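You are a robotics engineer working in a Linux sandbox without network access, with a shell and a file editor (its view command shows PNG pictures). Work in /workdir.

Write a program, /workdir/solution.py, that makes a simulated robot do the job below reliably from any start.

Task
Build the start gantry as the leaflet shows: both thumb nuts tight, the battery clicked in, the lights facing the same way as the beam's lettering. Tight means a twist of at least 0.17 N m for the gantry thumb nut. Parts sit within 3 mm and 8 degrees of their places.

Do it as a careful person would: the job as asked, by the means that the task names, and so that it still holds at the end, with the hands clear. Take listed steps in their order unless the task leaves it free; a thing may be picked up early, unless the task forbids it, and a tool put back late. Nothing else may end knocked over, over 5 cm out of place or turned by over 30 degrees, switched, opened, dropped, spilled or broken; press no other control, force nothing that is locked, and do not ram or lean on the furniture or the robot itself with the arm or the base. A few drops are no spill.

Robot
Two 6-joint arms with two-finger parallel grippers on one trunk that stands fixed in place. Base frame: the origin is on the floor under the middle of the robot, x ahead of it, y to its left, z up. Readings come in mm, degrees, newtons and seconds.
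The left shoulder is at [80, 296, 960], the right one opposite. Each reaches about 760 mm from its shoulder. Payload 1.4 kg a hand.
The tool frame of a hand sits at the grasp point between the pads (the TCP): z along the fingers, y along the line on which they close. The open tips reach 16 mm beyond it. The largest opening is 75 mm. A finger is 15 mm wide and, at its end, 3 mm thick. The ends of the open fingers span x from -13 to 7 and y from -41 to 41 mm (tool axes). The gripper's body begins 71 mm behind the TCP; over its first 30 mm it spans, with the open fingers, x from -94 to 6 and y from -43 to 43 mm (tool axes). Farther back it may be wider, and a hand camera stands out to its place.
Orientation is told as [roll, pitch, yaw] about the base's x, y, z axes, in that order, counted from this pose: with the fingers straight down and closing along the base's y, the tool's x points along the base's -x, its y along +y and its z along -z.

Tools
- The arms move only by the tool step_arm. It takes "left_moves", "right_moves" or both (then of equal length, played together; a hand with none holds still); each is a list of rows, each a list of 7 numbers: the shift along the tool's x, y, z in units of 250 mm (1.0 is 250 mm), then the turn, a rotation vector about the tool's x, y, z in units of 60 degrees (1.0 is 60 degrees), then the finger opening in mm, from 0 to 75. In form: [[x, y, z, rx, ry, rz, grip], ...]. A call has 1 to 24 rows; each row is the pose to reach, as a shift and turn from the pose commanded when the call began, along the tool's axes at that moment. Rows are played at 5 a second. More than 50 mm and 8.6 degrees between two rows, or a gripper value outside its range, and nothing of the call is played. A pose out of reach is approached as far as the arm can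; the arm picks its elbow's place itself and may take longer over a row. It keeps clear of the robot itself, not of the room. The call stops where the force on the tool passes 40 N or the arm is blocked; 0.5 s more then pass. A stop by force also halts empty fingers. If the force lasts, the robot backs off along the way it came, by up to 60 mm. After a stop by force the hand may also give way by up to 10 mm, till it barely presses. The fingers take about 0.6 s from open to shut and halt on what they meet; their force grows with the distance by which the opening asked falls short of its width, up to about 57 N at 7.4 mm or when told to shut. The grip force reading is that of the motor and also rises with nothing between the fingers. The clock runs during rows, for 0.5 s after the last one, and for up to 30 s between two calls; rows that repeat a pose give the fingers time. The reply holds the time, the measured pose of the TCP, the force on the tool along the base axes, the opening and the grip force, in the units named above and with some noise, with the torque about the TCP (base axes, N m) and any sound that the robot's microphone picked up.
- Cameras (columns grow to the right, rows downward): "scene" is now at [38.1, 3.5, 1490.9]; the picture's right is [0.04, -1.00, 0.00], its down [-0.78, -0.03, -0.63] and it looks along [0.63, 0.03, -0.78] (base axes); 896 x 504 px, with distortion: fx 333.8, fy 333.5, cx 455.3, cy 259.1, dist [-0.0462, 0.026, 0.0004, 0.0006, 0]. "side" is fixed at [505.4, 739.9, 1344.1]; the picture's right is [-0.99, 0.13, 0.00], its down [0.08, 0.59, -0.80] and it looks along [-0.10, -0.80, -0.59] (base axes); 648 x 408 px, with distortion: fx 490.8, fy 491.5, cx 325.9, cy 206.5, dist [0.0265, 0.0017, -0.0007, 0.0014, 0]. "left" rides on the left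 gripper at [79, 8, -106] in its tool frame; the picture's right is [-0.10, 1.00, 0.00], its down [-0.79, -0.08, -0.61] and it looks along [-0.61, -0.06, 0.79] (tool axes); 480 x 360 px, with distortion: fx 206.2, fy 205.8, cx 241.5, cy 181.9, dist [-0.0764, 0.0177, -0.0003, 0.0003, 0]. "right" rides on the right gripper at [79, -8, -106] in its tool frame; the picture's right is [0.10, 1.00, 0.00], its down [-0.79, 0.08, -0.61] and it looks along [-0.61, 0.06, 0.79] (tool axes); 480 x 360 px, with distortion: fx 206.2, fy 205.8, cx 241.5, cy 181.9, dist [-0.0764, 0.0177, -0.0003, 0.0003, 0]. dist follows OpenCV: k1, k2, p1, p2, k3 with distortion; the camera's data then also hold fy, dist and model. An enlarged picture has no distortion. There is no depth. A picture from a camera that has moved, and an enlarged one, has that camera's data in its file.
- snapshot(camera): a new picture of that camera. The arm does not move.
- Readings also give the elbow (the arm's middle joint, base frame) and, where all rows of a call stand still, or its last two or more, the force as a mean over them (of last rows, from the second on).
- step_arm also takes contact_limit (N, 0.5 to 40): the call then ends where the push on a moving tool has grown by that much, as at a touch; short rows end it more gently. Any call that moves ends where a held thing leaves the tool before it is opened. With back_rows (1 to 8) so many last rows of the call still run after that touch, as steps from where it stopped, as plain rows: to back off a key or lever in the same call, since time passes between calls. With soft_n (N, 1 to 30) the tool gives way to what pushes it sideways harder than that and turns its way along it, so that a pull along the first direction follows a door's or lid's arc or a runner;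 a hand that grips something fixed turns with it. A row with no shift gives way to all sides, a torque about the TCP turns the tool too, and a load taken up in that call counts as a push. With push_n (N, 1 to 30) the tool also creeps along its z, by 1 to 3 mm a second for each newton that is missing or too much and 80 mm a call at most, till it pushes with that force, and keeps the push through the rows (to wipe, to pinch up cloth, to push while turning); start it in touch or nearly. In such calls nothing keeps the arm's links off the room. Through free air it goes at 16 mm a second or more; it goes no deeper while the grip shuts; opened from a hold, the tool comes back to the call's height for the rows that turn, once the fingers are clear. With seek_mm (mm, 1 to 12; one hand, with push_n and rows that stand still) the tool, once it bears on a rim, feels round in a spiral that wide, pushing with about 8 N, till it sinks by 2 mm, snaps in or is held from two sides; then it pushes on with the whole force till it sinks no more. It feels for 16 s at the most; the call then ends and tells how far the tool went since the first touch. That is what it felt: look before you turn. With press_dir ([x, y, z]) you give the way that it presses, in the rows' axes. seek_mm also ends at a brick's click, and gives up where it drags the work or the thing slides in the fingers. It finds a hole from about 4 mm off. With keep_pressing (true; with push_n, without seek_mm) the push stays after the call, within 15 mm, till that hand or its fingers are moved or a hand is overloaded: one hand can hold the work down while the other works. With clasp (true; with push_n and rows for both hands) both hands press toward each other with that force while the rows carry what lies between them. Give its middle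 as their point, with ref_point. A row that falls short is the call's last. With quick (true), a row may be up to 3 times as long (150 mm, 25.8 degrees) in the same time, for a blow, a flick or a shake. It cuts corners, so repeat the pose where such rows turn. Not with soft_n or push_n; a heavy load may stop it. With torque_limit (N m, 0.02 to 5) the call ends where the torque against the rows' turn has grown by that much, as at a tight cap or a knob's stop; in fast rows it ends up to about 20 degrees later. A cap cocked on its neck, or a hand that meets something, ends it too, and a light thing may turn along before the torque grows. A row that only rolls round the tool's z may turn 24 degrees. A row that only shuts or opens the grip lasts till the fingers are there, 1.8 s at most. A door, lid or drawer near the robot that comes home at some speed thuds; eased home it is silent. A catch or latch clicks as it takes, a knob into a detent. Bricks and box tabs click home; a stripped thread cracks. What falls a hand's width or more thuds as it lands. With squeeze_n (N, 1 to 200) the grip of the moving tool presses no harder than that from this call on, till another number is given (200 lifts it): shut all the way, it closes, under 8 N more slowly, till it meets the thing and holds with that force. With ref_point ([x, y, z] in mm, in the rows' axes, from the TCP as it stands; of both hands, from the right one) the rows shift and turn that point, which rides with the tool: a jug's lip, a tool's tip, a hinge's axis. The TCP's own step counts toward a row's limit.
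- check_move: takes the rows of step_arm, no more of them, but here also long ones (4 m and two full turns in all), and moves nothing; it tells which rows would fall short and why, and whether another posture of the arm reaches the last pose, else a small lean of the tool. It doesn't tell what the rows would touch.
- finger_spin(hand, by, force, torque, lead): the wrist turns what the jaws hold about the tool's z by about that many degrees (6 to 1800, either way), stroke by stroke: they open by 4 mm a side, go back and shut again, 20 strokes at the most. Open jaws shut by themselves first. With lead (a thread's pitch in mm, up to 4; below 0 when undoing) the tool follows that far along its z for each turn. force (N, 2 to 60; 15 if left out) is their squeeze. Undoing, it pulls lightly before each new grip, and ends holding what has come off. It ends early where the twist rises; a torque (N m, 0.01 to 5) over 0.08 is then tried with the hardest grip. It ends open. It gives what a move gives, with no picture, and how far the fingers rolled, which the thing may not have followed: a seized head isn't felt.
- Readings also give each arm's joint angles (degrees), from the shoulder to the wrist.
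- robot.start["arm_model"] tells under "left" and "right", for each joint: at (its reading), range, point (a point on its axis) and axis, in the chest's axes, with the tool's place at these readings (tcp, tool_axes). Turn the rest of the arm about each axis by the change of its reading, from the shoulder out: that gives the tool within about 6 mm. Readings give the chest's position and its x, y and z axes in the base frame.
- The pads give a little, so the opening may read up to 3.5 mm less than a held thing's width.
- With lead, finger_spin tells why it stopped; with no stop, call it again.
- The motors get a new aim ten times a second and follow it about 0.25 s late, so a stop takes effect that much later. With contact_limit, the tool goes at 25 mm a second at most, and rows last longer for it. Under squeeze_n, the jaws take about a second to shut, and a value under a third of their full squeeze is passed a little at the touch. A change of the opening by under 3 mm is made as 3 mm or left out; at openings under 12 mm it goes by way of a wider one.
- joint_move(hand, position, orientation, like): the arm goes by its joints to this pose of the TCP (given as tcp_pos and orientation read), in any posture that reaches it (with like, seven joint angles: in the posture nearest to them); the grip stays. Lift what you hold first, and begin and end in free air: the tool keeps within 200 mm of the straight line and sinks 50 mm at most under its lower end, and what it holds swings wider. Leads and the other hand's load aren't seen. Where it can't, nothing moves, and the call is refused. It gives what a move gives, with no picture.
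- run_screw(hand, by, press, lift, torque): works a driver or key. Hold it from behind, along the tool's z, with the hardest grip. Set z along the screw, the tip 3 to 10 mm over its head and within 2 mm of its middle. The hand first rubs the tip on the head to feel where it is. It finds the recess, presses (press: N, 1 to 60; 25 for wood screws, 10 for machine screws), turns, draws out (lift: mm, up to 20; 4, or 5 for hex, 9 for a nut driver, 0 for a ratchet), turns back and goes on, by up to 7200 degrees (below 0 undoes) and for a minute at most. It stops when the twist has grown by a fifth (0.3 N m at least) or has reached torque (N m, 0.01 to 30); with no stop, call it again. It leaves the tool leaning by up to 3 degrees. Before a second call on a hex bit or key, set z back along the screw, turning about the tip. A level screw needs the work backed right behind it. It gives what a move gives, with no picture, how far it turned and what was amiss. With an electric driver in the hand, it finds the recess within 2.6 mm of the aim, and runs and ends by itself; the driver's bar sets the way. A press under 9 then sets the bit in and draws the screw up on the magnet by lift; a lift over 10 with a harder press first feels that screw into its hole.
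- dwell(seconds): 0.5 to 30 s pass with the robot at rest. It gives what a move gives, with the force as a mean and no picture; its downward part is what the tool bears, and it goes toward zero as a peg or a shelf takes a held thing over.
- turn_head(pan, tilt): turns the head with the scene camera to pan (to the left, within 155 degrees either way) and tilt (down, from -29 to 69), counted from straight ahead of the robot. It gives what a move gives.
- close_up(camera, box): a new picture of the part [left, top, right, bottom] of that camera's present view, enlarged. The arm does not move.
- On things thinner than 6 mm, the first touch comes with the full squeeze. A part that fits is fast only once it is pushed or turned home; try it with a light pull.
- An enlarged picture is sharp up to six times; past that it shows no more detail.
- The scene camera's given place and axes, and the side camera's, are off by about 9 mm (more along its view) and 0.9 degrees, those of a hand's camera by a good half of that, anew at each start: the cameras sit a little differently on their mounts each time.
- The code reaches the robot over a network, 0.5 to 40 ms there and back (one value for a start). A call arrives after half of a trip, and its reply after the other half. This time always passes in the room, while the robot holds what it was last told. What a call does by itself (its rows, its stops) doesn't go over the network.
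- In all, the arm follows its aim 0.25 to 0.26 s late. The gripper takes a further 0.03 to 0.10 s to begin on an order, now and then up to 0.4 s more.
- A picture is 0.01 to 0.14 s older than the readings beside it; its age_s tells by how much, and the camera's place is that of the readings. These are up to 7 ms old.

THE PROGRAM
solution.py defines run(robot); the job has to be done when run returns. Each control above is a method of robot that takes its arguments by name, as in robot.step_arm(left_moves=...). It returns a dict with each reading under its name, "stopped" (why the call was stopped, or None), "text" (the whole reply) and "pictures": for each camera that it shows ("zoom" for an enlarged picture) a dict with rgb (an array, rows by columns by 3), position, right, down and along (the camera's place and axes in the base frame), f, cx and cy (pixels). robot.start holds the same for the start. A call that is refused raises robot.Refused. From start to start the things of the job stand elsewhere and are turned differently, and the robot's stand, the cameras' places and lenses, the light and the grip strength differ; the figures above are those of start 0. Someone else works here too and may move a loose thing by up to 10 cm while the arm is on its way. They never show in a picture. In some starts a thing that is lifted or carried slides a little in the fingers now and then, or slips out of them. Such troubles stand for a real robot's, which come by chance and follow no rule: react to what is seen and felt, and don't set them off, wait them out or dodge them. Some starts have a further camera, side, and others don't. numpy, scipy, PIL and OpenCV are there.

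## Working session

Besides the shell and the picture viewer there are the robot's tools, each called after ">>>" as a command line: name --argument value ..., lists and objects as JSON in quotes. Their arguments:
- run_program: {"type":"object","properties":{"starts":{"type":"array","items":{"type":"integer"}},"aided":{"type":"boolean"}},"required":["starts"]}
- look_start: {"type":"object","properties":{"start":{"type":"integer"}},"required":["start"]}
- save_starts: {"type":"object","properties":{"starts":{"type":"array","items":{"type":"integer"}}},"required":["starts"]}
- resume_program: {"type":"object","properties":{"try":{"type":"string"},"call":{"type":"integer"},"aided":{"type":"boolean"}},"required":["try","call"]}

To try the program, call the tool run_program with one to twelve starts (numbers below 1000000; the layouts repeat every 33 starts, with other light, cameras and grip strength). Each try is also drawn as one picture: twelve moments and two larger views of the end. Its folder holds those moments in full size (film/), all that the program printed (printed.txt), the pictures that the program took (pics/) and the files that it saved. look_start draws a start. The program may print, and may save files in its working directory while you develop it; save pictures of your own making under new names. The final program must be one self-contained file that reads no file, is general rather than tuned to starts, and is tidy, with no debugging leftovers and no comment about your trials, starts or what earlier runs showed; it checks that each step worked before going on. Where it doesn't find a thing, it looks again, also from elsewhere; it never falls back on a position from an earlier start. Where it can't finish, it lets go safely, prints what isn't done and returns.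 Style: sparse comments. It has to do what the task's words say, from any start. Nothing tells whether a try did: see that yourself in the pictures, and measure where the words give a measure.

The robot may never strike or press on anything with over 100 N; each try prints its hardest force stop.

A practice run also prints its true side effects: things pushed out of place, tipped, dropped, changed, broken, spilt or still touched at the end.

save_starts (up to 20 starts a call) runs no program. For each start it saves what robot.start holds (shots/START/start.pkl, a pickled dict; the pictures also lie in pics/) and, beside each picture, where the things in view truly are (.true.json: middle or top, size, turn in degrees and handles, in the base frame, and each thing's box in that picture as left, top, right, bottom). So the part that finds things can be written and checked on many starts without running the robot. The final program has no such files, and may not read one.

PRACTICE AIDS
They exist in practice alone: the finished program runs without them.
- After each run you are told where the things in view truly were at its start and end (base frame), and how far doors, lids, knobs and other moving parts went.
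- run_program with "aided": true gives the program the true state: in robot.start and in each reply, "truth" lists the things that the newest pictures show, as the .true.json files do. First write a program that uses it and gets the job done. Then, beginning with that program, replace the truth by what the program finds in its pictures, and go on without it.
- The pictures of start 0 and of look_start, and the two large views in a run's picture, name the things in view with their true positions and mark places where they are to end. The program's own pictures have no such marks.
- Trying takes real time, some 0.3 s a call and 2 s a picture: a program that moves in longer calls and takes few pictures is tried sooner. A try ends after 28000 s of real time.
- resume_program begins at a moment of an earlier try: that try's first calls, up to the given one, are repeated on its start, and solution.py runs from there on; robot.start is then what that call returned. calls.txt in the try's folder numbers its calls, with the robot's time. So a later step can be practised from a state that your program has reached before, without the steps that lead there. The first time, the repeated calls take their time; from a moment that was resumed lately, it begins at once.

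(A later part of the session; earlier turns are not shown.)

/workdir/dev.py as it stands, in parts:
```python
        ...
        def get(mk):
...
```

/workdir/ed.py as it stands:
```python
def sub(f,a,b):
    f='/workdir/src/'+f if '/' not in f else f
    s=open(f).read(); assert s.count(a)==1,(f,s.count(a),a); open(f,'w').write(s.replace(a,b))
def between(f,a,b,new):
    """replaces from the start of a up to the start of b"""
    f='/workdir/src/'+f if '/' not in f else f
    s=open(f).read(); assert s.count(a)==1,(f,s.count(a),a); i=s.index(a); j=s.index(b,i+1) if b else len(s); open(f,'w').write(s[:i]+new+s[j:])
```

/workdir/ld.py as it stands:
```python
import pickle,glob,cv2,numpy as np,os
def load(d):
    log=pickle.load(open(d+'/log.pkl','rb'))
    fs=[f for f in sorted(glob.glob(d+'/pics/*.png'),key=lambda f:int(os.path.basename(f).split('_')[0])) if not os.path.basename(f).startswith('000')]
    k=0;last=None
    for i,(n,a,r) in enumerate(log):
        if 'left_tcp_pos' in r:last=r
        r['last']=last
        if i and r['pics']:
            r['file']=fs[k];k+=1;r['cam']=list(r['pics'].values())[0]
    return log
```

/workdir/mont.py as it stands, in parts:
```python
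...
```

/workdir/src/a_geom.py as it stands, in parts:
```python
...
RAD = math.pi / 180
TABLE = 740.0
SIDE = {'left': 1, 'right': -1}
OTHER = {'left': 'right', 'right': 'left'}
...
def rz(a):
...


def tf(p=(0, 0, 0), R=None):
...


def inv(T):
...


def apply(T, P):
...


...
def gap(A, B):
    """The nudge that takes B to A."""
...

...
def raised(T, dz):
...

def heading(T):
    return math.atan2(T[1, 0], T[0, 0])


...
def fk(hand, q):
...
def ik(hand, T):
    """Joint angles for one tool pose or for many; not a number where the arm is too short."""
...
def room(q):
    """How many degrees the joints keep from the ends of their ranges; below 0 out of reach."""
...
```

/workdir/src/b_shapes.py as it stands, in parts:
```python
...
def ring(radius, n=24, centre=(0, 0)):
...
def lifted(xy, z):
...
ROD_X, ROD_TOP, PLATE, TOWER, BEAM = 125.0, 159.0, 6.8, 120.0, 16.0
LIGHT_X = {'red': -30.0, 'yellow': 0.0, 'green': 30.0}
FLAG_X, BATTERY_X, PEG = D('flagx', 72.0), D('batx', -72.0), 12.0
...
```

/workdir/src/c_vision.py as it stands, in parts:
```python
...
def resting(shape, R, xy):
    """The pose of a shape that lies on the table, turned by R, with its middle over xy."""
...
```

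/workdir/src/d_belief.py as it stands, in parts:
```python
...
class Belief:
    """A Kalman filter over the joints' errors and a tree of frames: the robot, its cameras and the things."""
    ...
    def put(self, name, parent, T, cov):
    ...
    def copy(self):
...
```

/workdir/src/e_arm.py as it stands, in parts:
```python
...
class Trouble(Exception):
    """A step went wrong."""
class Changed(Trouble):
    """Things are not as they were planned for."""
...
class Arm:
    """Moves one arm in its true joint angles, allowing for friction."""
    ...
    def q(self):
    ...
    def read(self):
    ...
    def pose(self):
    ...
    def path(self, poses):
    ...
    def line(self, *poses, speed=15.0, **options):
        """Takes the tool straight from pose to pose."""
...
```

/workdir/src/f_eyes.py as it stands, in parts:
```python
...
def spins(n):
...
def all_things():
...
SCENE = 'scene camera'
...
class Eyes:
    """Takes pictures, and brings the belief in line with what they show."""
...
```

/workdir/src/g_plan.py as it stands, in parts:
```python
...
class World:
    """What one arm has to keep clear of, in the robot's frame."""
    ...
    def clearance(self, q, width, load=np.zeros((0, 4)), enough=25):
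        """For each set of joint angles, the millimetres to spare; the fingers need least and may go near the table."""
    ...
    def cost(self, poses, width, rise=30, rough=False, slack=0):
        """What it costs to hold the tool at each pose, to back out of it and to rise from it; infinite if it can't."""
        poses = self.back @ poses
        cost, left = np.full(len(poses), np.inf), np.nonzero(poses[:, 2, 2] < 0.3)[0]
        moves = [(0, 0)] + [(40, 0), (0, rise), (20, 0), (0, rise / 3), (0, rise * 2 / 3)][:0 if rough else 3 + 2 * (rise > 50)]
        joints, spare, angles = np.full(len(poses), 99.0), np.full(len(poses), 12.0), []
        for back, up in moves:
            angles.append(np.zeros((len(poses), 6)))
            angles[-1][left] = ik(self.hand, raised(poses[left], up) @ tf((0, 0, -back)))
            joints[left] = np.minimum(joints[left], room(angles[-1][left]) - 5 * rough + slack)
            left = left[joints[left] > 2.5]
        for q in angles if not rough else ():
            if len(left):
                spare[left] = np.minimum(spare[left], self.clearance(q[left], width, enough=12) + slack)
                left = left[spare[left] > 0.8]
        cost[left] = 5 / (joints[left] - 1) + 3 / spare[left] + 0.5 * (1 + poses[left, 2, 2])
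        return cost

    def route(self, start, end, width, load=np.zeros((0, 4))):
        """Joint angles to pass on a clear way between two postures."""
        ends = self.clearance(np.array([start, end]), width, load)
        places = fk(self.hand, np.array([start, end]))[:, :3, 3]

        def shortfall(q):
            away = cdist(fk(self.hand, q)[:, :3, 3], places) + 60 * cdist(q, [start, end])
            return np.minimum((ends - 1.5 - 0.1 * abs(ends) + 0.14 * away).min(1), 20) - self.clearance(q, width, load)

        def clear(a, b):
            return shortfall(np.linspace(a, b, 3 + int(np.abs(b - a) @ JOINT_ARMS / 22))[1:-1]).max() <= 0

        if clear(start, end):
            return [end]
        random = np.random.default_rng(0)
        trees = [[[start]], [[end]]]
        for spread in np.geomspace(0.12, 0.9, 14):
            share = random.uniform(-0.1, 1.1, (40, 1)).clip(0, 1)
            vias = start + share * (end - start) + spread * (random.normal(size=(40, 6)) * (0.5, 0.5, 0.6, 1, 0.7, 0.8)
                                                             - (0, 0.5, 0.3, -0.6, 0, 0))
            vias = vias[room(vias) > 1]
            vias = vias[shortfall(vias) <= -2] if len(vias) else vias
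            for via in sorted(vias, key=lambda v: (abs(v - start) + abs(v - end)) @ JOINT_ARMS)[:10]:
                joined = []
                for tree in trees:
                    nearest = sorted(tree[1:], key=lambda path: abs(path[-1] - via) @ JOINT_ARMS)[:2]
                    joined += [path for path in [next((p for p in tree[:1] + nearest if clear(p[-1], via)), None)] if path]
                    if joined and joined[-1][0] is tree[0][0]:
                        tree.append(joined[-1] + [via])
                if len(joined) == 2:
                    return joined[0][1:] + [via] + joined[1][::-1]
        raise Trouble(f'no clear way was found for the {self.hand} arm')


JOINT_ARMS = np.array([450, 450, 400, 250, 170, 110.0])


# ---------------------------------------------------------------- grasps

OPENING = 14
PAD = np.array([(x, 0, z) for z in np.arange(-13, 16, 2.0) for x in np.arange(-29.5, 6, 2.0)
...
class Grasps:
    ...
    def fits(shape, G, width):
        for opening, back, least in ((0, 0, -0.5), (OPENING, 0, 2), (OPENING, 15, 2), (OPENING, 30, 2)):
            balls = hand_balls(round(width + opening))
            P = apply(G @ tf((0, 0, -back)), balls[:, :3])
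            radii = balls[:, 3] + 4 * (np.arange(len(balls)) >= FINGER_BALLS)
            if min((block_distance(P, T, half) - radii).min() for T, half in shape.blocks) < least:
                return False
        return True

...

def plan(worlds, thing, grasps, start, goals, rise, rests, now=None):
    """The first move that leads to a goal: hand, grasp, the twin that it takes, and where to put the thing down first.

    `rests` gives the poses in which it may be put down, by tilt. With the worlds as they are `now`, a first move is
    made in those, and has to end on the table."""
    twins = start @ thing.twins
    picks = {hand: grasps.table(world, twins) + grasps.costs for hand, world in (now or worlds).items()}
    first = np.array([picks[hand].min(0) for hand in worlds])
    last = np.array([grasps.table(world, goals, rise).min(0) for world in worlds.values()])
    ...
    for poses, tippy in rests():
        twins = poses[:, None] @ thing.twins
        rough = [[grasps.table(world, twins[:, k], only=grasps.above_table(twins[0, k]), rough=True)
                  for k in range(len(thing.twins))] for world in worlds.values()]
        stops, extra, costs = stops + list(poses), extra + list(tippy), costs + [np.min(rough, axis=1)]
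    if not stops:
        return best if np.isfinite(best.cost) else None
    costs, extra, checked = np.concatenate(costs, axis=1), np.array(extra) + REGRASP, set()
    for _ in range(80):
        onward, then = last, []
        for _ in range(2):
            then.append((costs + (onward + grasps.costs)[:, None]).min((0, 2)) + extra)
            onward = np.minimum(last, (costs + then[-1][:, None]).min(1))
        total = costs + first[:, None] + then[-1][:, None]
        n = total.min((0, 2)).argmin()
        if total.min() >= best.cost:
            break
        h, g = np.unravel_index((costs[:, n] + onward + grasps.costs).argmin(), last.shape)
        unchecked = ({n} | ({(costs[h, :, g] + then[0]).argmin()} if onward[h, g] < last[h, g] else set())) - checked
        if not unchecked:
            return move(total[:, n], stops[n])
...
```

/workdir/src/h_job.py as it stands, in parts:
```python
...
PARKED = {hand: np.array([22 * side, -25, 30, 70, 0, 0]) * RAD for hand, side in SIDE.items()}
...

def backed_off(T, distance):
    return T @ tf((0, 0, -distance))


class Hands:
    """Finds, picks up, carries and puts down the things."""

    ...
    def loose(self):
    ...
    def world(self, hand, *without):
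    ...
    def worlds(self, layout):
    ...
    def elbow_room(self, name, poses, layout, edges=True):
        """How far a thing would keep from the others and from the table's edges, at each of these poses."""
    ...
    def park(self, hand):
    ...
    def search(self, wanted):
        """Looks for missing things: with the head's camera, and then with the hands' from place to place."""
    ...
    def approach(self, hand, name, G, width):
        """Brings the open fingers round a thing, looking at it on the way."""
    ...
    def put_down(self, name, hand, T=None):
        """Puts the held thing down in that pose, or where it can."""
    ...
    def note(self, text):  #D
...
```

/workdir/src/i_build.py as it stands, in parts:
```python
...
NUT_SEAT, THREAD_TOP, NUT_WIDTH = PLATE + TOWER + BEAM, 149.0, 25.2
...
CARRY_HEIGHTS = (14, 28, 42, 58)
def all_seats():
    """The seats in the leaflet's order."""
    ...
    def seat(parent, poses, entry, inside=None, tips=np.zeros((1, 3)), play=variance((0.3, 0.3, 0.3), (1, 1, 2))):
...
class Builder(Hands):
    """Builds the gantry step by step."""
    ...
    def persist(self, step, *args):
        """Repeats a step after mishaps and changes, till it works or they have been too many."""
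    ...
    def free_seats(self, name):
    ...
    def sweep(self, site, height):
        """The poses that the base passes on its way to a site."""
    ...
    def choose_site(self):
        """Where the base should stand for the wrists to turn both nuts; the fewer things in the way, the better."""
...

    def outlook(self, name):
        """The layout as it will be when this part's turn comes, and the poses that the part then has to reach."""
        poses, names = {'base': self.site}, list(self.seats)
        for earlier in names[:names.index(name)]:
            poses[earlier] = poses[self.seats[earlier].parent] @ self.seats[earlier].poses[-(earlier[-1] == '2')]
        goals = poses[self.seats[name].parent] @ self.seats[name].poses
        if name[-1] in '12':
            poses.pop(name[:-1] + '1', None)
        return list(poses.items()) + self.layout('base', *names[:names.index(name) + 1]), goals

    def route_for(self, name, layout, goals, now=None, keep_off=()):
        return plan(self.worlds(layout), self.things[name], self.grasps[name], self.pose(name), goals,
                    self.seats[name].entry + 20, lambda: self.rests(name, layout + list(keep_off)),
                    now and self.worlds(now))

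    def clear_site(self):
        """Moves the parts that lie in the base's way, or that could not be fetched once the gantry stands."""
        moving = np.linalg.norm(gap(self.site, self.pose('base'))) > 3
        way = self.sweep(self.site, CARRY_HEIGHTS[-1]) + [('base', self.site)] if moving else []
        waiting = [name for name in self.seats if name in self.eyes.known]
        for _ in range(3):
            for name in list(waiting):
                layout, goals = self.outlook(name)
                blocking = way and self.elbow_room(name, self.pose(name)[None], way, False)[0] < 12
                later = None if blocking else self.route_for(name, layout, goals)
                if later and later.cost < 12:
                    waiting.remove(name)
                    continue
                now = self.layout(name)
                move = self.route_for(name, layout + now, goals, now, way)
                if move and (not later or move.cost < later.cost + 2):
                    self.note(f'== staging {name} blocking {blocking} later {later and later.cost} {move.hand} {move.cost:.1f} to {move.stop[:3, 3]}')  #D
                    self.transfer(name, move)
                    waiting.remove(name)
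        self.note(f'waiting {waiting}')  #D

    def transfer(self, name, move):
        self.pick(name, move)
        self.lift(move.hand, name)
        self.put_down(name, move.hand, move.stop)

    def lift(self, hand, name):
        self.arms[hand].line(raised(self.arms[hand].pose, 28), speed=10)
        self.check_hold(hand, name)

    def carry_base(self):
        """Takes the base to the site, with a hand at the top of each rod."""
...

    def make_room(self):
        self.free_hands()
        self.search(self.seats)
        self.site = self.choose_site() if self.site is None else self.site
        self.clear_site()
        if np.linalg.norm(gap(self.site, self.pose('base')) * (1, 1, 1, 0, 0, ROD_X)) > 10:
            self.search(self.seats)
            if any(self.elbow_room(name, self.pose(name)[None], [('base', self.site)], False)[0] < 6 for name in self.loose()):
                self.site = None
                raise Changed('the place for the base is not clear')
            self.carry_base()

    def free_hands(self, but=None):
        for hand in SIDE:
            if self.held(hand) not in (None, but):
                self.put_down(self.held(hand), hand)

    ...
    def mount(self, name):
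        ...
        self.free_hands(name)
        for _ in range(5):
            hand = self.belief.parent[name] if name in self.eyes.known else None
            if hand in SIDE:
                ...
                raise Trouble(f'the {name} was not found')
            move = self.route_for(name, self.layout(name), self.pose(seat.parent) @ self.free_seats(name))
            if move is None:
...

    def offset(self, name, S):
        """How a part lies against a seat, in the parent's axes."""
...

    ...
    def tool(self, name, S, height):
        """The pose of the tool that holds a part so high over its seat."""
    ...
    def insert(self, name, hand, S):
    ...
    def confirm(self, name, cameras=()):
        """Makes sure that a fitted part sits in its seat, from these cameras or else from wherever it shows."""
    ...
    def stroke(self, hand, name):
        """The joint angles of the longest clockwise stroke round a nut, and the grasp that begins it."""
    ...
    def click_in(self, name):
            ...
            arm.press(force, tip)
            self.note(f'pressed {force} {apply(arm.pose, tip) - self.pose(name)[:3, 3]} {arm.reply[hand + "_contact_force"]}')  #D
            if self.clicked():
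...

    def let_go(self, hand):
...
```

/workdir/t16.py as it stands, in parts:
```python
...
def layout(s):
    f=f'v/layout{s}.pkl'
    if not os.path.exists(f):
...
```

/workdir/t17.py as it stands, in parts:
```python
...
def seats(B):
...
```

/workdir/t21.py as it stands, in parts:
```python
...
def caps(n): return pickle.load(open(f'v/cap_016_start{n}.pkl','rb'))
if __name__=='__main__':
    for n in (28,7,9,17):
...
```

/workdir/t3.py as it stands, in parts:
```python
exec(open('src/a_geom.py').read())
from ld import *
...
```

View /workdir/v/m.png

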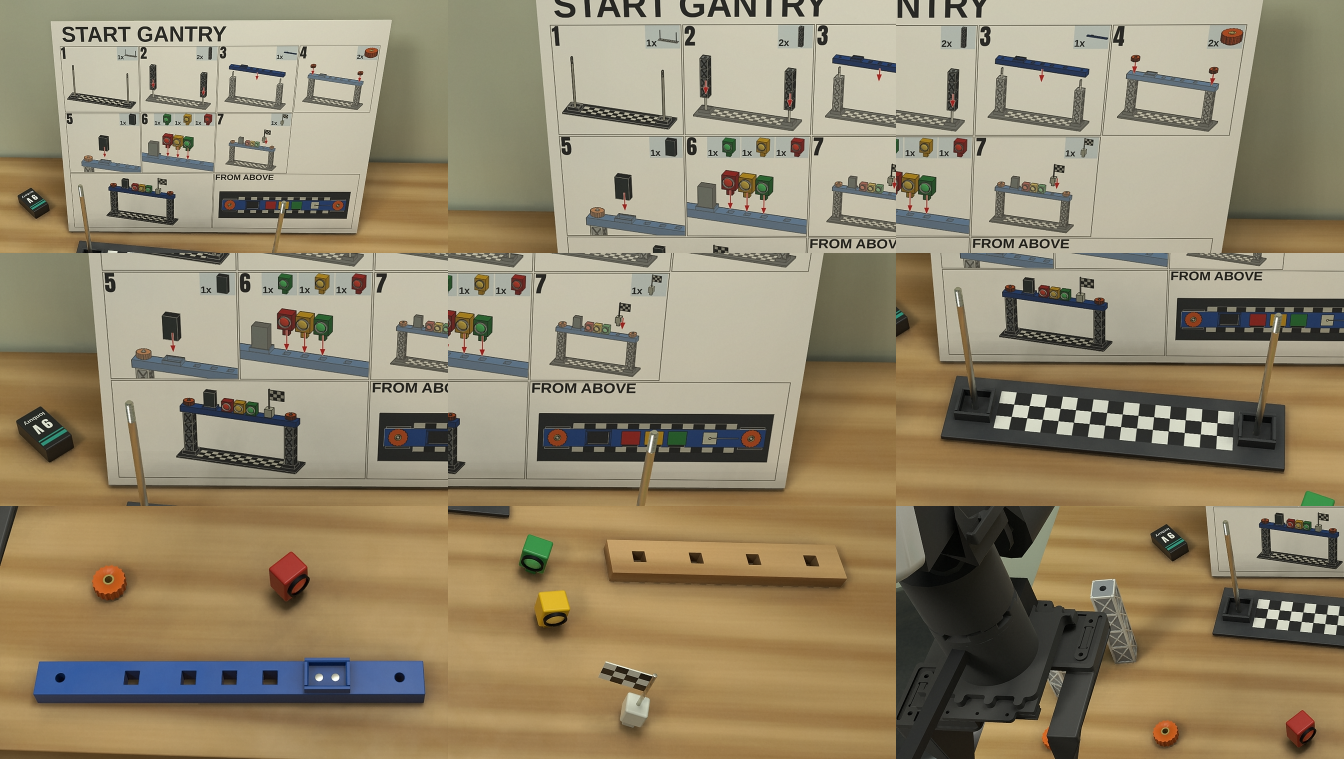

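```bash
cd /workdir && ls shots/3 shots/3/pics | head -20; python3 - <<'E'
import glob,cv2,numpy as np,json
ims=[]
for s in range(33):
    f=glob.glob(f'shots/{s}/pics/*scene.png')[0];im=cv2.imread(f)
    t=json.load(open(f.replace('.png','.true.json')))
    t=t if isinstance(t,list) else t.get('things',t)
    b=[x for x in t if 'leaflet' in x['name']][0]['box']
    l,tp,r,bt=[int(v) for v in b];c=im[max(tp+(bt-tp)*4//10,0):bt,max(l,0):r]
    ims.append(cv2.resize(c,(260,130),interpolation=cv2.INTER_CUBIC))
ims+= [ims[0]*0]*2
cv2.imwrite('v/m.png',np.vstack([np.hstack(ims[i:i+5]) for i in range(0,35,5)]))
E
```

```text
shots/3:
pics
start.pkl

shots/3/pics:
000_left.json
000_left.png
000_left.true.json
000_right.json
000_right.png
000_right.true.json
000_scene.json
000_scene.png
000_scene.true.json
000_side.json
000_side.png
000_side.true.jsonTraceback (most recent call last):
  File "<stdin>", line 7, in <module>
IndexError: list index out of range
```

View /workdir/v/m.png

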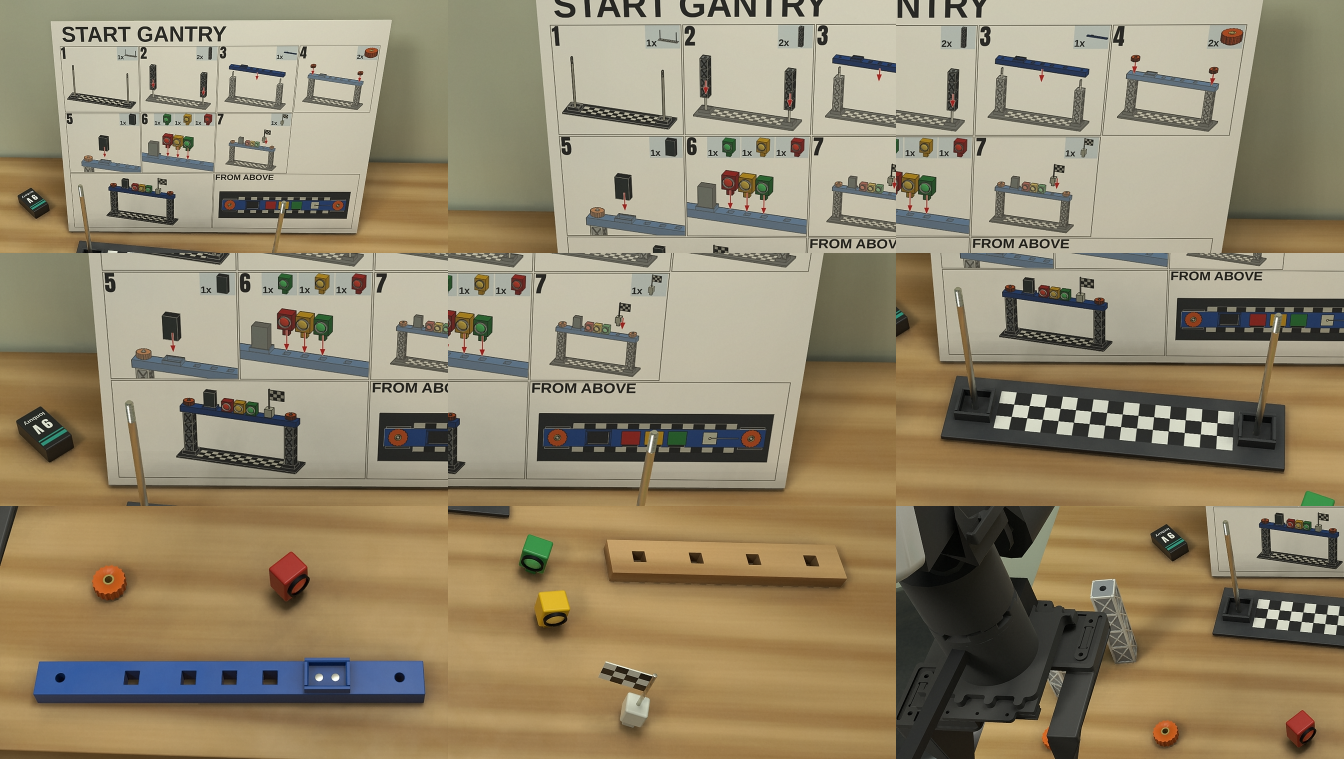

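```bash
cd /workdir && python3 - <<'E'
import glob,cv2,numpy as np,json
ims=[]
for s in range(33):
    f=glob.glob(f'shots/{s}/pics/*scene.png')[0];im=cv2.imread(f)
    t=json.load(open(f.replace('.png','.true.json')))
    if s==0: print(str(t)[:700])
    t=t if isinstance(t,list) else t.get('things',t)
    b=[x for x in t if 'leaflet' in x['name']]
    if not b: print('none',s);ims.append(np.zeros((130,260,3),np.uint8));continue
    l,tp,r,bt=[int(v) for v in b[0]['box']];c=im[max(tp+(bt-tp)*4//10,0):bt,max(l,0):r]
    ims.append(cv2.resize(c,(260,130),interpolation=cv2.INTER_CUBIC))
ims+= [ims[0]*0]*2
cv2.imwrite('v/m.png',np.vstack([np.hstack(ims[i:i+5]) for i in range(0,35,5)]))
E
cat dump.py
```

```text
{'time_s': 0.0, 'things': [{'name': 'gantry base', 'centre': [612.0, 8.0, 820.0], 'size': [300.0, 70.0, 159.0], 'yaw': 85.0, 'tilt': 0, 'foot_top_z': [740.0, 899.0], 'box': [413, 231, 523, 289]}, {'name': 'gantry beam', 'centre': [378.0, 90.0, 751.0], 'size': [286.0, 26.0, 23.0], 'yaw': 92.0, 'tilt': 0, 'foot_top_z': [740.0, 763.0], 'box': [370, 343, 493, 357]}, {'name': 'truss tower', 'centre': [563.0, 257.0, 800.0], 'size': [24.0, 24.0, 120.0], 'yaw': -83.0, 'tilt': 0, 'foot_top_z': [740.0, 860.0], 'box': [362, 256, 381, 291]}, {'name': 'truss tower', 'centre': [511.0, 310.0, 800.0], 'size': [24.0, 24.0, 120.0], 'yaw': -111.0, 'tilt': 0, 'foot_top_z': [740.0, 860.0], 'box': [345, 293, 352,
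none 0
none 1
none 3
none 8
none 11
none 13
none 14
none 21
none 23
none 24
none 30
import json,glob,pickle,sys
import numpy as np
for s in list(range(36))+[66,67]:
    try: st=pickle.load(open(f'shots/{s}/start.pkl','rb'))
    except Exception as e: print(s,e); continue
    th={}
    for f in glob.glob(f'shots/{s}/pics/*.true.json'):
        for t in json.load(open(f))['things']:
            th[(t['name'],tuple(t['centre']))]=t
    print('==',s,list(st['pictures']),st['head pan, tilt'],st['left_tcp_pos'],st['right_tcp_pos'], st['chest position'])
    print('   ','; '.join(f"{t['name'].replace('gantry ','').replace(' start light','').replace('truss ','').replace('chequered ','').replace('block ','').replace('thumb ','')} {[int(v) for v in t['centre']]} y{t['yaw']:.0f}"+(f" t{t['tilt']}" if t['tilt'] else '') for k,t in sorted(th.items())))
```

View /workdir/v/m.png

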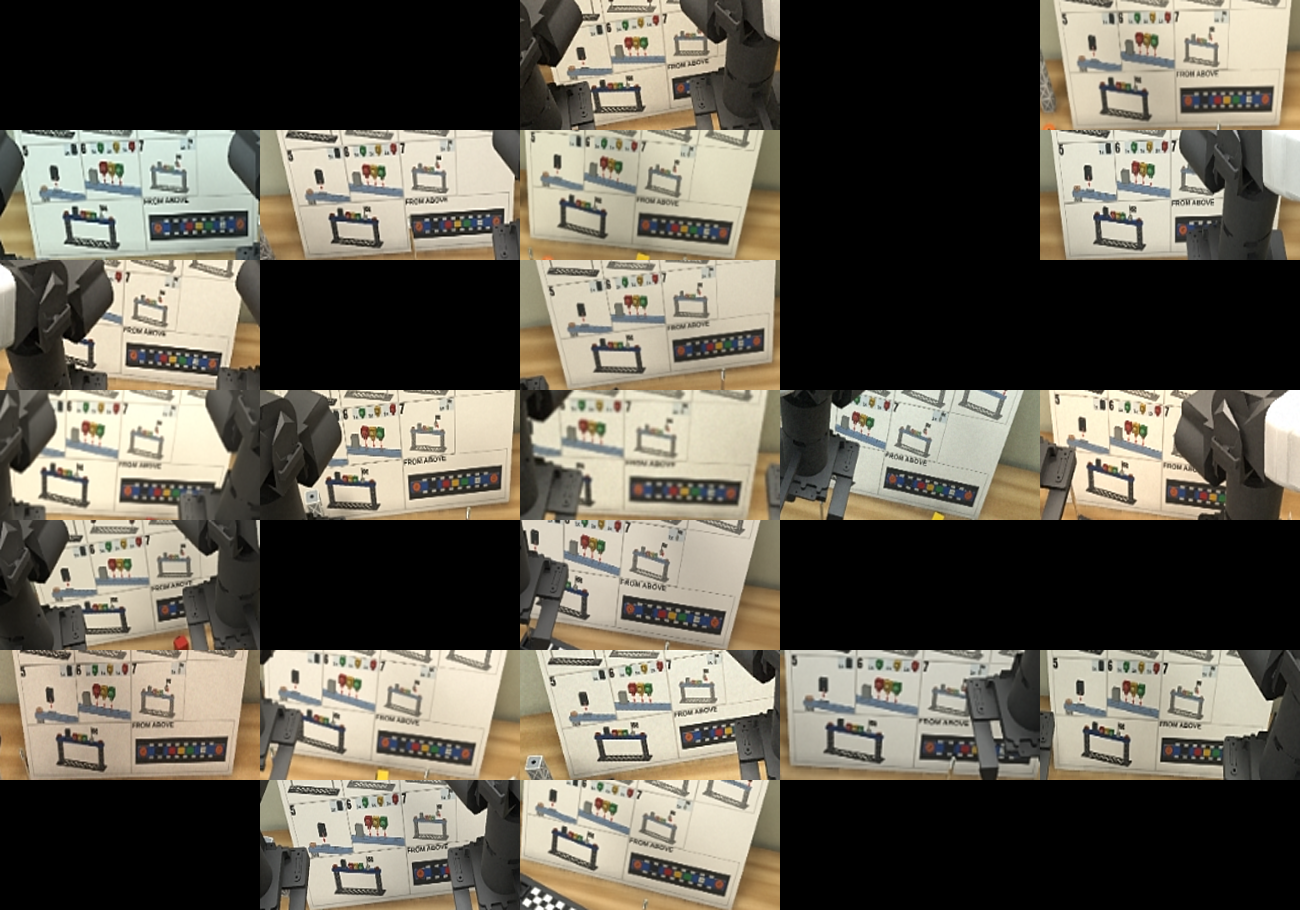

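```bash
cd /workdir
python3 - <<'E'
from ed import *
f='i_build.py'
between(f,"    def outlook(self, name):","    def transfer(self",'''    def outlook(self, name):
        """The layout as it will be when this part's turn comes, and the poses that the part then has to reach."""
        poses, names = {'base': self.site}, list(self.seats)
        for earlier in names[:names.index(name)]:
            poses[earlier] = poses[self.seats[earlier].parent] @ self.seats[earlier].poses[-(earlier[-1] == '2')]
        goals = poses[self.seats[name].parent] @ self.seats[name].poses
        if name[-1] in '12':
            poses.pop(name[:-1] + '1', None)
        return list(poses.items()) + self.layout('base', *names[:names.index(name) + 1]), goals

    def holes(self, name):
        """The seats in which a part with a peg may wait for another grasp: any way round, in its own or the flag's hole."""
        places = {LIGHT_X.get(name.split()[0], FLAG_X), FLAG_X} if name.endswith(('light', 'flag')) else ()
        return [tf((x, 0, BEAM - PEG)) @ S for x in sorted(places) for S in spins(4)]

    def route_for(self, name, layout, goals, now=None, keep_off=(), without=()):
        layout, now = ([item for item in items or () if item[0] not in without] for items in (layout, now))

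        def rests():
            yield from self.rests(name, layout + list(keep_off))
            if self.holes(name):
                yield goals[0] @ inv(self.seats[name].poses[0]) @ self.holes(name), [1.5] * len(self.holes(name))

        return plan(self.worlds(layout), self.things[name], self.grasps[name], self.pose(name), goals,
                    self.seats[name].entry + 20, rests, self.worlds(now) if now else None)

    def route_aside(self, name, keep_off, without=()):
        """A move that puts a part where it can be fetched when its turn comes."""
        (layout, goals), now = self.outlook(name), self.layout(name)
        return self.route_for(name, layout + now, goals, now, keep_off, without)

    def unblock(self, name, route, keep_off=()):
        """Moves a loose part that keeps another from being fetched; `route` plans that one without some parts."""
        T = self.pose(name)
        spare = {other: self.elbow_room(name, T[None], [(other, self.pose(other))], False)[0] for other in self.loose()}
        near = sorted((other for other in spare if other != name and spare[other] < 130), key=spare.get)
        if not near or not route(near):
            return False
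        fence = [(name, tf(shift) @ T) for shift in lifted(ring(90, 10), 0)]
        for other in sorted(near, key=lambda other: not route([other])):
            move = self.route_aside(other, fence + list(keep_off))
            if move:
                self.note(f'== {other} blocks {name}: {move.hand} {move.cost:.1f} to {move.stop[:3, 3]}')  #D
                self.transfer(other, move)
                return True
        return False

    def face_beam(self):
        """Settles which way round the beam is to go: the way that it is easier brought to."""
        seat, (layout, goals) = all_seats()['beam'], self.outlook('beam')
        if len(goals) > 1 and 'beam' in self.eyes.known:
            moves = [self.route_for('beam', layout, goal[None]) for goal in goals]
            self.seats['beam'] = seat._replace(poses=seat.poses[[np.argmin([m.cost if m else 99 for m in moves])]])

    def clear_site(self, way):
        """Moves the parts that lie in the base's way, or that could not be fetched once the gantry stands."""
        waiting = [name for name in self.seats if name in self.eyes.known]
        for again in range(4):
            for name in [name for name in waiting if name in self.eyes.known]:
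                blocking = way and self.elbow_room(name, self.pose(name)[None], way, False)[0] < 12
                later = None if blocking else self.route_for(name, *self.outlook(name))
                if later and later.cost < 12:
                    waiting.remove(name)
                    continue
                move = self.route_aside(name, way)
                if move and (not later or move.cost < later.cost + 2):
                    self.note(f'== staging {name} blocking {blocking} later {later and later.cost} {move.hand} {move.cost:.1f} to {move.stop[:3, 3]}')  #D
                    self.transfer(name, move)
                elif later or (again and not self.unblock(name, functools.partial(self.route_aside, name, way), way)):
                    self.note(f'leaving {name} {later and later.cost}')  #D
                    waiting.remove(name)

''')
between(f,"    def make_room(self):","    def free_hands",'''    def make_room(self):
        self.free_hands()
        self.search(self.seats)
        self.site = self.choose_site() if self.site is None else self.site
        self.face_beam()
        if np.linalg.norm(gap(self.site, self.pose('base')) * (1, 1, 1, 0, 0, ROD_X)) > 10:
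            self.clear_site(self.sweep(self.site, CARRY_HEIGHTS[-1]) + [('base', self.site)])
            self.search(self.seats)
            if any(self.elbow_room(name, self.pose(name)[None], [('base', self.site)], False)[0] < 6 for name in self.loose()):
                self.site = None
                raise Changed('the place for the base is not clear')
            self.carry_base()
        self.site = self.pose('base')
        self.clear_site([])

''')
between(f,"            move = self.route_for(name, self.layout(name), self.pose(seat.parent)","    def offset(self",'''            route = functools.partial(self.route_for, name, self.layout(name), self.pose(seat.parent) @ self.free_seats(name), None, ())
            move = route()
            if move is None:
                if self.unblock(name, route):
                    continue
                raise Trouble(f'no way was found to bring the {name} to its place')
            self.note(f'== {name}: {move.hand} cost {move.cost:.1f} tilt {math.acos(-(self.pose(name) @ move.twin @ self.grasps[name].poses[move.grasp])[2, 2]) / RAD:.0f} stop {None if move.stop is None else move.stop[:3, 3]}')  #D
            self.transfer(name, move)
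        raise Trouble(f'the {name} was not brought into a fit grasp')

''')
sub(f,"        for _ in range(5):\n            hand = self.belief.parent[name]","        for _ in range(8):\n            hand = self.belief.parent[name]")
sub(f,"""        self.lift(move.hand, name)
        self.put_down(name, move.hand, move.stop)
""","""        self.lift(move.hand, name)
        if move.stop is not None and on_beam(move.stop):
            self.insert(name, move.hand, min(self.holes(name), key=lambda S: abs(self.pose('beam') @ S - move.stop).sum()))
            del self.fitted[name]
        elif move.stop is not None:
            self.put_down(name, move.hand, move.stop)
""")
f='g_plan.py'
sub(f,"        total = costs + first[:, None] + then[-1][:, None]\n","        total = costs + first[:, None] + (then[-1] + barred)[:, None]\n")
sub(f,"    for _ in range(80):\n","    barred = np.array([np.inf if now and on_beam(T) else 0 for T in stops])\n    for _ in range(80):\n")
sub(f,"def plan(worlds,","def on_beam(T):\n    return T[2, 3] > TABLE + TOWER\n\n\ndef plan(worlds,")
E
cat > t25.py <<'E'
"""offline kinematic run of the whole job: t25.py START[:mod].. ; mod = seed for random tumbling/moving of parts"""
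from dev import *
import traceback,io,contextlib
OUT=[]
Hands.note=lambda s,t:OUT.append(t) if t.startswith(('==','TROUBLE','leaving','site','FAKE')) else None
Eyes.trace=lambda *a:None
def fake_play(orders,**o):
    for arm,(c,_) in orders.items():
        arm.belief.read[arm.hand]=np.array(c[-1]);arm.width=max(arm.grip,getattr(arm,'hw',0));arm.aim=fk(arm.hand,np.array(c[-1]));arm.robot.t+=.2*len(c)+.5
play=fake_play
class V:
    def __init__(s,c): s.camera=c
Eyes.picture=lambda s,c,*a:V(c);Eyes.measure=lambda *a,**k:True
Hands.review=lambda *a:None;Hands.recognise=lambda *a:True
Arm.settle=lambda s,T,*a,**k:(s.line(T),True)[1]
Arm.sink=lambda *a:0;Arm.wiggle=lambda *a:0
def _press(s,*a): s.heard='snap'*(getattr(s,'top',0))
Arm.press=_press
def shut(s,hand,name,width,squeeze=0):
    a=s.arms[hand];a.hw=width;a.fingers(0);a.reply={hand+'_contact_force':0};a.top=name in s.fitted
Hands.shut=shut
_f=Arm.fingers
def fingers(s,w,**k):
    if w>0: s.hw=0
    _f(s,w)
Arm.fingers=fingers
def enter(s,hand,name,S,c): s.arms[hand].line(s.tool(name,S,0));return True
Builder.enter=enter;Builder.run_home=lambda *a:True
def screw(s,name):
    hand=max(SIDE,key=lambda h:len(s.stroke(h,name)[0]));tools,path=s.stroke(hand,name);s.note(f'== screw {hand} {7.8*len(path):.0f}')
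    if len(path)<6: raise Trouble('no stroke')
    s.park(OTHER[hand]);s.approach(hand,name,inv(s.pose(name))@tools[2],NUT_WIDTH+OPENING);s.let_go(hand)
    s.fitted[name]=tf(np.r_[s.fitted[name][:2,3],NUT_SEAT]);s.confirm(name,[hand+' camera'])
Builder.screw=screw
_sb=Builder.set_base_down
def sb(s,holds): _sb(s,holds)
Arm.strain=lambda *a,**k:np.zeros(6)
_cmd=Arm.commands
Arm.commands=lambda s,p,f=0:_cmd(s,p)
START=pickle.load(open('shots/0/start.pkl','rb'))
class R: start=START;Refused=KeyError;t=0
def layout(s):
    f=f'v/layout{s}.pkl'
    if not os.path.exists(f):
        c=pickle.load(open(sorted(glob.glob(f'runs/*_start{s}/ck*make_room*'))[-1],'rb'));b=Belief();b.__dict__.update(c['belief'])
        pickle.dump(({n:b.pose(n) for n in c['eyes']['known']},b.pose('table')),open(f,'wb'))
    return pickle.load(open(f,'rb'))
BASE=Builder(R())
def fresh(s,mod=None):
    j=copy.copy(BASE);j.robot=R();j.belief=Belief();j.arms={h:Arm(j.robot,j.belief,h) for h in SIDE};j.eyes=Eyes(j.robot,j.belief,j.arms,j.things)
    j.seats,j.fitted,j.done,j.site=all_seats(),{},[],None
    for h in SIDE: j.belief.errors[h]*=0;j.belief.read[h]=PARKED[h].copy()
    j.belief.put(SCENE,'robot',tf((40,0,1490)),np.eye(6)*1e-6)
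    th,table=layout(s);j.belief.put('table',None,table,np.eye(6)*1e-6)
    for n,T in th.items(): j.belief.put(n,None,T,np.eye(6)*1e-6);j.eyes.known.append(n)
    if mod is not None:
        rng=np.random.default_rng(mod*100+s)
        for n in j.seats:
            if n not in th or rng.random()<.35:
                t=j.things[n]
                for _ in range(200):
                    Rr=t.rests[rng.integers(len(t.rests))][0] if n.endswith(('light','flag')) else t.rests[0][0]
                    p=(j.pose(n)[:2,3] if n in th else np.array([450,0]))+rng.uniform(-70,70,2)
                    T=resting(t.shape,rz(rng.uniform(0,7) if n!='beam' else heading(j.pose(n))+rng.normal()*.2)@Rr,p)
                    if j.elbow_room(n,T[None],j.layout(n))[0]>12: break
                j.belief.put(n,None,T,np.eye(6)*1e-6);n in j.eyes.known or j.eyes.known.append(n)
    return j
def short(t):
    import re
    t=re.sub(r'(\d)\.\d+',r'\1',t.replace('== ','').replace(' light','').replace('stop None','').replace('cost ','').replace('left','L').replace('right','R').replace('tilt ','t').replace('blocking ','b').replace('False','0').replace('True','1'));return re.sub(r'\.? +',' ',t).strip()
if __name__=='__main__':
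  verbose='-v' in sys.argv
  for a in [a for a in sys.argv[1:] if a!='-v']:
    s,*m=map(int,a.split(':'));j=fresh(s,*m);OUT.clear();t0=time.time();res='ok'
    _p=Builder.persist
    try:
        j.persist(j.make_room)
        for n in j.seats: j.persist(j.step,n)
        for h in SIDE: j.park(h)
    except Trouble as e: res='FAIL '+str(e)
    except Exception: res='CRASH '+traceback.format_exc()[-700:]
    tr=list(dict.fromkeys(t for t in OUT if t.startswith(('TROUBLE','leaving'))))
    print(a,res,f'picks {sum(t.startswith("==") and "screw" not in t and "click" not in t for t in OUT)} cpu {time.time()-t0:.0f}',[short(t) for t in (dict.fromkeys(OUT) if verbose else tr)],flush=True)
E
timeout 550 python3 t25.py -v 7
```

```text
7 CRASH ^^^^^^^^^^^^^^^^^^^^^^^^^^^^^^^^^^^^^^^^^^^^^^^^^^^^^^^^^^^^^^^^^^^^^^^^^^^^^^^^^^^^^^^^^^^^^^^^^^^^^^^^^^^^
  File "/workdir/src/h_job.py", line 83, in travel
    arm.follow(path, 36 if name else 45)
    ~~~~~~~~~~^^^^^^^^^^^^^^^^^^^^^^^^^^
  File "/workdir/src/e_arm.py", line 124, in follow
    self.send(commands, way, **options)
    ~~~~~~~~~^^^^^^^^^^^^^^^^^^^^^^^^^^
  File "/workdir/src/e_arm.py", line 85, in send
    play({self: (commands, last_way)}, **options)
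    ~~~~^^^^^^^^^^^^^^^^^^^^^^^^^^^^^^^^^^^^^^^^^
  File "/workdir/src/e_arm.py", line 42, in play
    reply = arm.robot.step_arm(**options)
            ^^^^^^^^^^^^^^^^^^
AttributeError: 'R' object has no attribute 'step_arm'
 picks 1 cpu 4 ['site [440 0.] 90 6 from [459 18]', 'staging flag b0 later None R 7 to [ 340 -454 740 ]']
```

```bash
cd /workdir && sed -i 's/^play=fake_play/import dev;dev.play=fake_play/' t25.py && timeout 550 python3 t25.py -v 7
```

```text
7 FAIL no clear way was found for the right arm picks 1 cpu 5 ['site [440 0.] 90 6 from [459 18]', 'staging flag b0 later None R 7 to [ 340 -454 740 ]', 'TROUBLE no clear way was found for the R arm']
```

```bash
cd /workdir && cat > t24.py <<'E'
from t25 import *
j=fresh(7)
try: j.make_room()
except Trouble: print(traceback.format_exc()[-900:])
for n in j.eyes.known: print(n,j.pose(n)[:3,3])
print(j.pose('table')[:3,3], heading(j.pose('table'))/RAD)
a=j.arms['right'];print(a.q/RAD,a.pose[:3,3],a.width,j.world('right').clearance(a.q[None],a.width))
E
python3 t24.py
```

```text
Traceback (most recent call last):
  File "/workdir/t24.py", line 3, in <module>
    try: j.make_room()
         ~~~~~~~~~~~^^
  File "/workdir/src/i_build.py", line 260, in make_room
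    self.search(self.seats)
    ~~~~~~~~~~~^^^^^^^^^^^^
  File "/workdir/src/h_job.py", line 127, in search
    self.park(hand)
    ~~~~~~~~~^^^^^^
  File "/workdir/src/h_job.py", line 87, in park
    self.travel(hand, PARKED[hand])
    ~~~~~~~~~~~^^^^^^^^^^^^^^^^^^^^
  File "/workdir/src/h_job.py", line 80, in travel
    path = self.world(hand).route(arm.q, q, max(arm.width, width or 0), load)
  File "/workdir/src/g_plan.py", line 160, in route
    raise Trouble(f'no clear way was found for the {self.hand} arm')
dev.Trouble: no clear way was found for the right arm

leaflet [591.48 -62.93 740.11]
base [459.    18.34 740.17]
beam [274.94 174.58 739.88]
rack [ 424.27 -277.02  740.05]
battery [398.8  399.67 748.33]
flag [ 340.   -454.15  740.  ]
red light [ 484.2  -260.7   739.97]
yellow light [542.14 -47.18 739.95]
green light [351.16   5.32 739.98]
tower 1 [423.39 282.57 740.05]
tower 2 [661.37 239.81 740.01]
nut 1 [537.43 139.76 739.51]
nut 2 [374.89 165.73 739.5 ]
[ 762.16 -587.94  740.  ] 0.35680214206543914
[-26.63  17.38  31.8   33.97 -13.38  62.56] [ 340.   -440.95  820.26] 32.0 [14.5]
```

```bash
cd /workdir && cat >> t24.py <<'E'
w=j.world('right');q=np.linspace(a.q,PARKED['right'],12)
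print(w.clearance(q,a.width));print(fk('right',q)[:,:3,3].round().T)
for n in j.eyes.known:
    print(n,World(j.eyes,'right',[(n,j.pose(n))]).clearance(q,a.width).round()) if n in('flag','rack') else 0
print(World(j.eyes,'right',[]).clearance(q,a.width).round())
E
python3 t24.py | tail -8
```

```text
[-26.63  17.38  31.8   33.97 -13.38  62.56] [ 340.   -440.95  820.26] 32.0 [14.5]
[14.5   9.82 16.53 25.   25.   25.   25.   25.   25.   25.   25.   25.  ]
[[ 340.  335.  328.  320.  311.  301.  290.  278.  265.  252.  239.  225.]
 [-441. -434. -427. -420. -413. -406. -399. -393. -386. -379. -373. -366.]
 [ 820.  840.  859.  878.  895.  912.  929.  944.  958.  971.  983.  994.]]
rack [25. 25. 25. 25. 25. 25. 25. 25. 25. 25. 25. 25.]
flag [14. 10. 17. 25. 25. 25. 25. 25. 25. 25. 25. 25.]
[25. 25. 25. 25. 25. 25. 25. 25. 25. 25. 25. 25.]
```

```bash
cd /workdir && python3 - <<'E'
from ed import *
f='g_plan.py'
between(f,"    def route(self, start, end","JOINT_ARMS = ",'''    def route(self, start, end, width, load=np.zeros((0, 4))):
        """Joint angles to pass on a clear way between two postures; a narrow way only where there is no wide one."""
        for margin in (20, 11, 5):
            path = self.explore(start, end, width, load, margin)
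            if path:
                return path
        raise Trouble(f'no clear way was found for the {self.hand} arm')

    def explore(self, start, end, width, load, margin):
        ends = self.clearance(np.array([start, end]), width, load)
        places = fk(self.hand, np.array([start, end]))[:, :3, 3]

        def shortfall(q):
            away = cdist(fk(self.hand, q)[:, :3, 3], places) + 60 * cdist(q, [start, end])
            needed = (ends - 1.5 - 0.1 * abs(ends) + 0.007 * margin * away).min(1)
            return np.minimum(needed, margin) - self.clearance(q, width, load)

        def length(a, b):
            return abs(b - a) @ JOINT_ARMS

        def clear(a, b):
            return shortfall(np.linspace(a, b, 3 + int(length(a, b) / 22))[1:]).max() <= 0

        def exits(q):
            T = fk(self.hand, q)
            vias = ik(self.hand, np.array([raised(backed_off(T, back), up) for back, up in EXITS]))
            return [[q]] + [[q, via] for via in vias[room(vias) > 0] if clear(q, via)]

        if clear(start, end):
            return [end]
        trees = [exits(start), exits(end)]
        for a, b in sorted(itertools.product(*trees), key=lambda pair: len(pair[0]) + len(pair[1]))[1:]:
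            if clear(a[-1], b[-1]):
                return a[1:] + b[::-1]
        random = np.random.default_rng(margin)
        for spread in np.geomspace(0.12, 0.9, 14):
            share = random.uniform(-0.1, 1.1, (40, 1)).clip(0, 1)
            vias = start + share * (end - start) + spread * (random.normal(size=(40, 6)) * (0.5, 0.5, 0.6, 1, 0.7, 0.8)
                                                             - (0, 0.5, 0.3, -0.6, 0, 0))
            vias = vias[room(vias) > 1]
            vias = vias[shortfall(vias) <= -2] if len(vias) else vias
            for via in sorted(vias, key=lambda via: length(start, via) + length(via, end))[:10]:
                joined = []
                for tree in trees:
                    nearest = sorted(tree[1:], key=lambda path: length(path[-1], via))[:2]
                    path = next((path for path in tree[:1] + nearest if clear(path[-1], via)), None)
                    if path:
                        joined.append(path)
                        tree.append(path + [via])
                if len(joined) == 2:
                    return joined[0][1:] + [via] + joined[1][::-1]
        return None


EXITS = ((0, 50), (50, 0), (40, 40), (0, 110))
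''')
between('h_job.py',"def backed_off","class Hands","")
sub('a_geom.py',"def heading(T):","def backed_off(T, distance):\n    return T @ tf((0, 0, -distance))\n\n\ndef heading(T):")
sub(f,"raised(poses[left], up) @ tf((0, 0, -back))","backed_off(raised(poses[left], up), back)")
sub(f,"apply(G @ tf((0, 0, -back)), balls[:, :3])","apply(backed_off(G, back), balls[:, :3])")
E
timeout 550 python3 t25.py -v 7
```

```text
7 ok picks 13 cpu 8 ['site [440 0.] 90 6 from [459 18]', 'staging flag b0 later None R 7 to [ 340 -454 740 ]', 'tower 1: L 1 t30', 'tower 2: L 1 t60', 'beam: L 3 t15', 'nut 1: L 3 t0', 'screw L 234', 'nut 2: L 7 t0 stop [320 100 739]', 'nut 2: R 2 t0', 'screw R 242', 'battery: L 2 t15', 'click L 2 t15', 'red: R 1 t30', 'green: R 1 t30', 'yellow: R 6 t45 stop [418 260 740 ]', 'yellow: L 1 t30', 'flag: R 1 t15']
```

```bash
cd /workdir && (timeout 560 python3 t25.py 1 2 3 6 9 10 11 12 13 > v/a.txt & timeout 560 python3 t25.py 14 17 18 20 24 27 28 31 > v/b.txt; wait; cat v/a.txt v/b.txt | cut -c1-400)
```

```text
1 FAIL no way was found to bring the nut 2 to its place picks 7 cpu 22 ['leaving flag 12', 'TROUBLE no way was found to bring the nut 2 to its place']
2 ok picks 13 cpu 4 []
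3 FAIL no way was found to bring the nut 2 to its place picks 7 cpu 5 ['leaving nut 2 None', 'TROUBLE no way was found to bring the nut 2 to its place']
6 ok picks 16 cpu 7 []
14 FAIL no way was found to bring the nut 2 to its place picks 6 cpu 7 ['TROUBLE no way was found to bring the nut 2 to its place']Traceback (most recent call last):
  File "/workdir/t25.py", line 74, in <module>
    s,*m=map(int,a.split(':'));j=fresh(s,*m);OUT.clear();t0=time.time();res='ok'
                                 ~~~~~^^^^^^
  File "/workdir/t25.py", line 54, in fresh
    th,table=layout(s);j.belief.put('table',None,table,np.eye(6)*1e-6)
             ~~~~~~^^^
  File "/workdir/t25.py", line 45, in layout
    c=pickle.load(open(sorted(glob.glob(f'runs/*_start{s}/ck*make_room*'))[-1],'rb'));b=Belief();b.__dict__.update(c['belief'])
                       ~~~~~~~~~~~~~~~~~~~~~~~~~~~~~~~~~~~~~~~~~~~~~~~~~~~^^^^
IndexError: list index out of range
Traceback (most recent call last):
  File "/workdir/t25.py", line 74, in <module>
    s,*m=map(int,a.split(':'));j=fresh(s,*m);OUT.clear();t0=time.time();res='ok'
                                 ~~~~~^^^^^^
  File "/workdir/t25.py", line 54, in fresh
    th,table=layout(s);j.belief.put('table',None,table,np.eye(6)*1e-6)
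             ~~~~~~^^^
  File "/workdir/t25.py", line 45, in layout
    c=pickle.load(open(sorted(glob.glob(f'runs/*_start{s}/ck*make_room*'))[-1],'rb'));b=Belief();b.__dict__.update(c['belief'])
                       ~~~~~~~~~~~~~~~~~~~~~~~~~~~~~~~~~~~~~~~~~~~~~~~~~~~^^^^
IndexError: list index out of range
```

```bash
cd /workdir && cat > t26.py <<'E'
"""layouts from the shots' truth for the starts that have no cached one"""
from dev import *
things=all_things();rel=[]
for s in (1,2,3,6,10,11,12,13,14,18,20,24,27,31):
    th,t=pickle.load(open(f'v/layout{s}.pkl','rb'));rel.append([*t[:2,3],heading(t)/RAD]+[v for n in('rack','leaflet') for v in ((*(inv(t)@th[n])[:2,3],heading(inv(t)@th[n])/RAD) if n in th else (np.nan,)*3)])
    if len(th)<13: print(s,'lacks',set(things)-set(th))
rel=np.array(rel);print(np.nanmean(rel,0),np.nanstd(rel,0));m=np.nanmedian(rel,0)
N={'gantry base':'base','gantry beam':'beam','truss tower':'tower','gantry thumb nut':'nut','block battery':'battery','red start light':'red light','yellow start light':'yellow light','green start light':'green light','chequered flag':'flag','start gantry leaflet':'leaflet'}
for s in range(33):
    if s in (1,2,3,6,7,10,11,12,13,14,18,20,24,27,31): continue
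    tr={}
    for f in glob.glob(f'shots/{s}/pics/*.true.json'):
        for t in json.load(open(f))['things']: tr[(t['name'],tuple(t['centre']))]=t
    table=tf((m[0],m[1],TABLE),rz(m[2]*RAD));th={}
    for t in tr.values():
        n=N.get(t['name'])
        if n=='leaflet':
            L=tf((*t['centre'][:2],TABLE),rz(t['yaw']*RAD))@tf((0,-62,0));th[n]=L
            continue
        if not n: continue
        if n in('tower','nut'): n+=' 2' if n+' 1' in th else ' 1'
        R=things[n].rests[0][0] if not(t['tilt']>20 and n!='battery') else things[n].rests[1+s%3][0]
        th[n]=resting(things[n].shape,rz(t['yaw']*RAD)@R,t['centre'])
    if 'leaflet' in th: table[0,3]=th['leaflet'][0,3]-m[6]
    else: th['leaflet']=table@tf((m[6],m[7],0),rz(m[8]*RAD))
    th['rack']=table@tf((m[3],m[4],0),rz(m[5]*RAD))
    print(s,'lacks',set(things)-set(th));pickle.dump((th,table),open(f'v/layout{s}.pkl','wb'))
E
python3 t26.py
```

```text
[ 785.93 -585.15   -0.12 -335.31  313.19   90.11 -169.72  604.57  -88.63] [48.79 36.99  0.68  2.27  2.74  0.25 10.84 36.91  1.66]
0 lacks set()
4 lacks set()
5 lacks set()
8 lacks set()
9 lacks set()
15 lacks set()
16 lacks set()
17 lacks set()
19 lacks set()
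21 lacks set()
22 lacks set()
23 lacks set()
25 lacks set()
26 lacks set()
28 lacks set()
29 lacks set()
30 lacks set()
32 lacks set()
```

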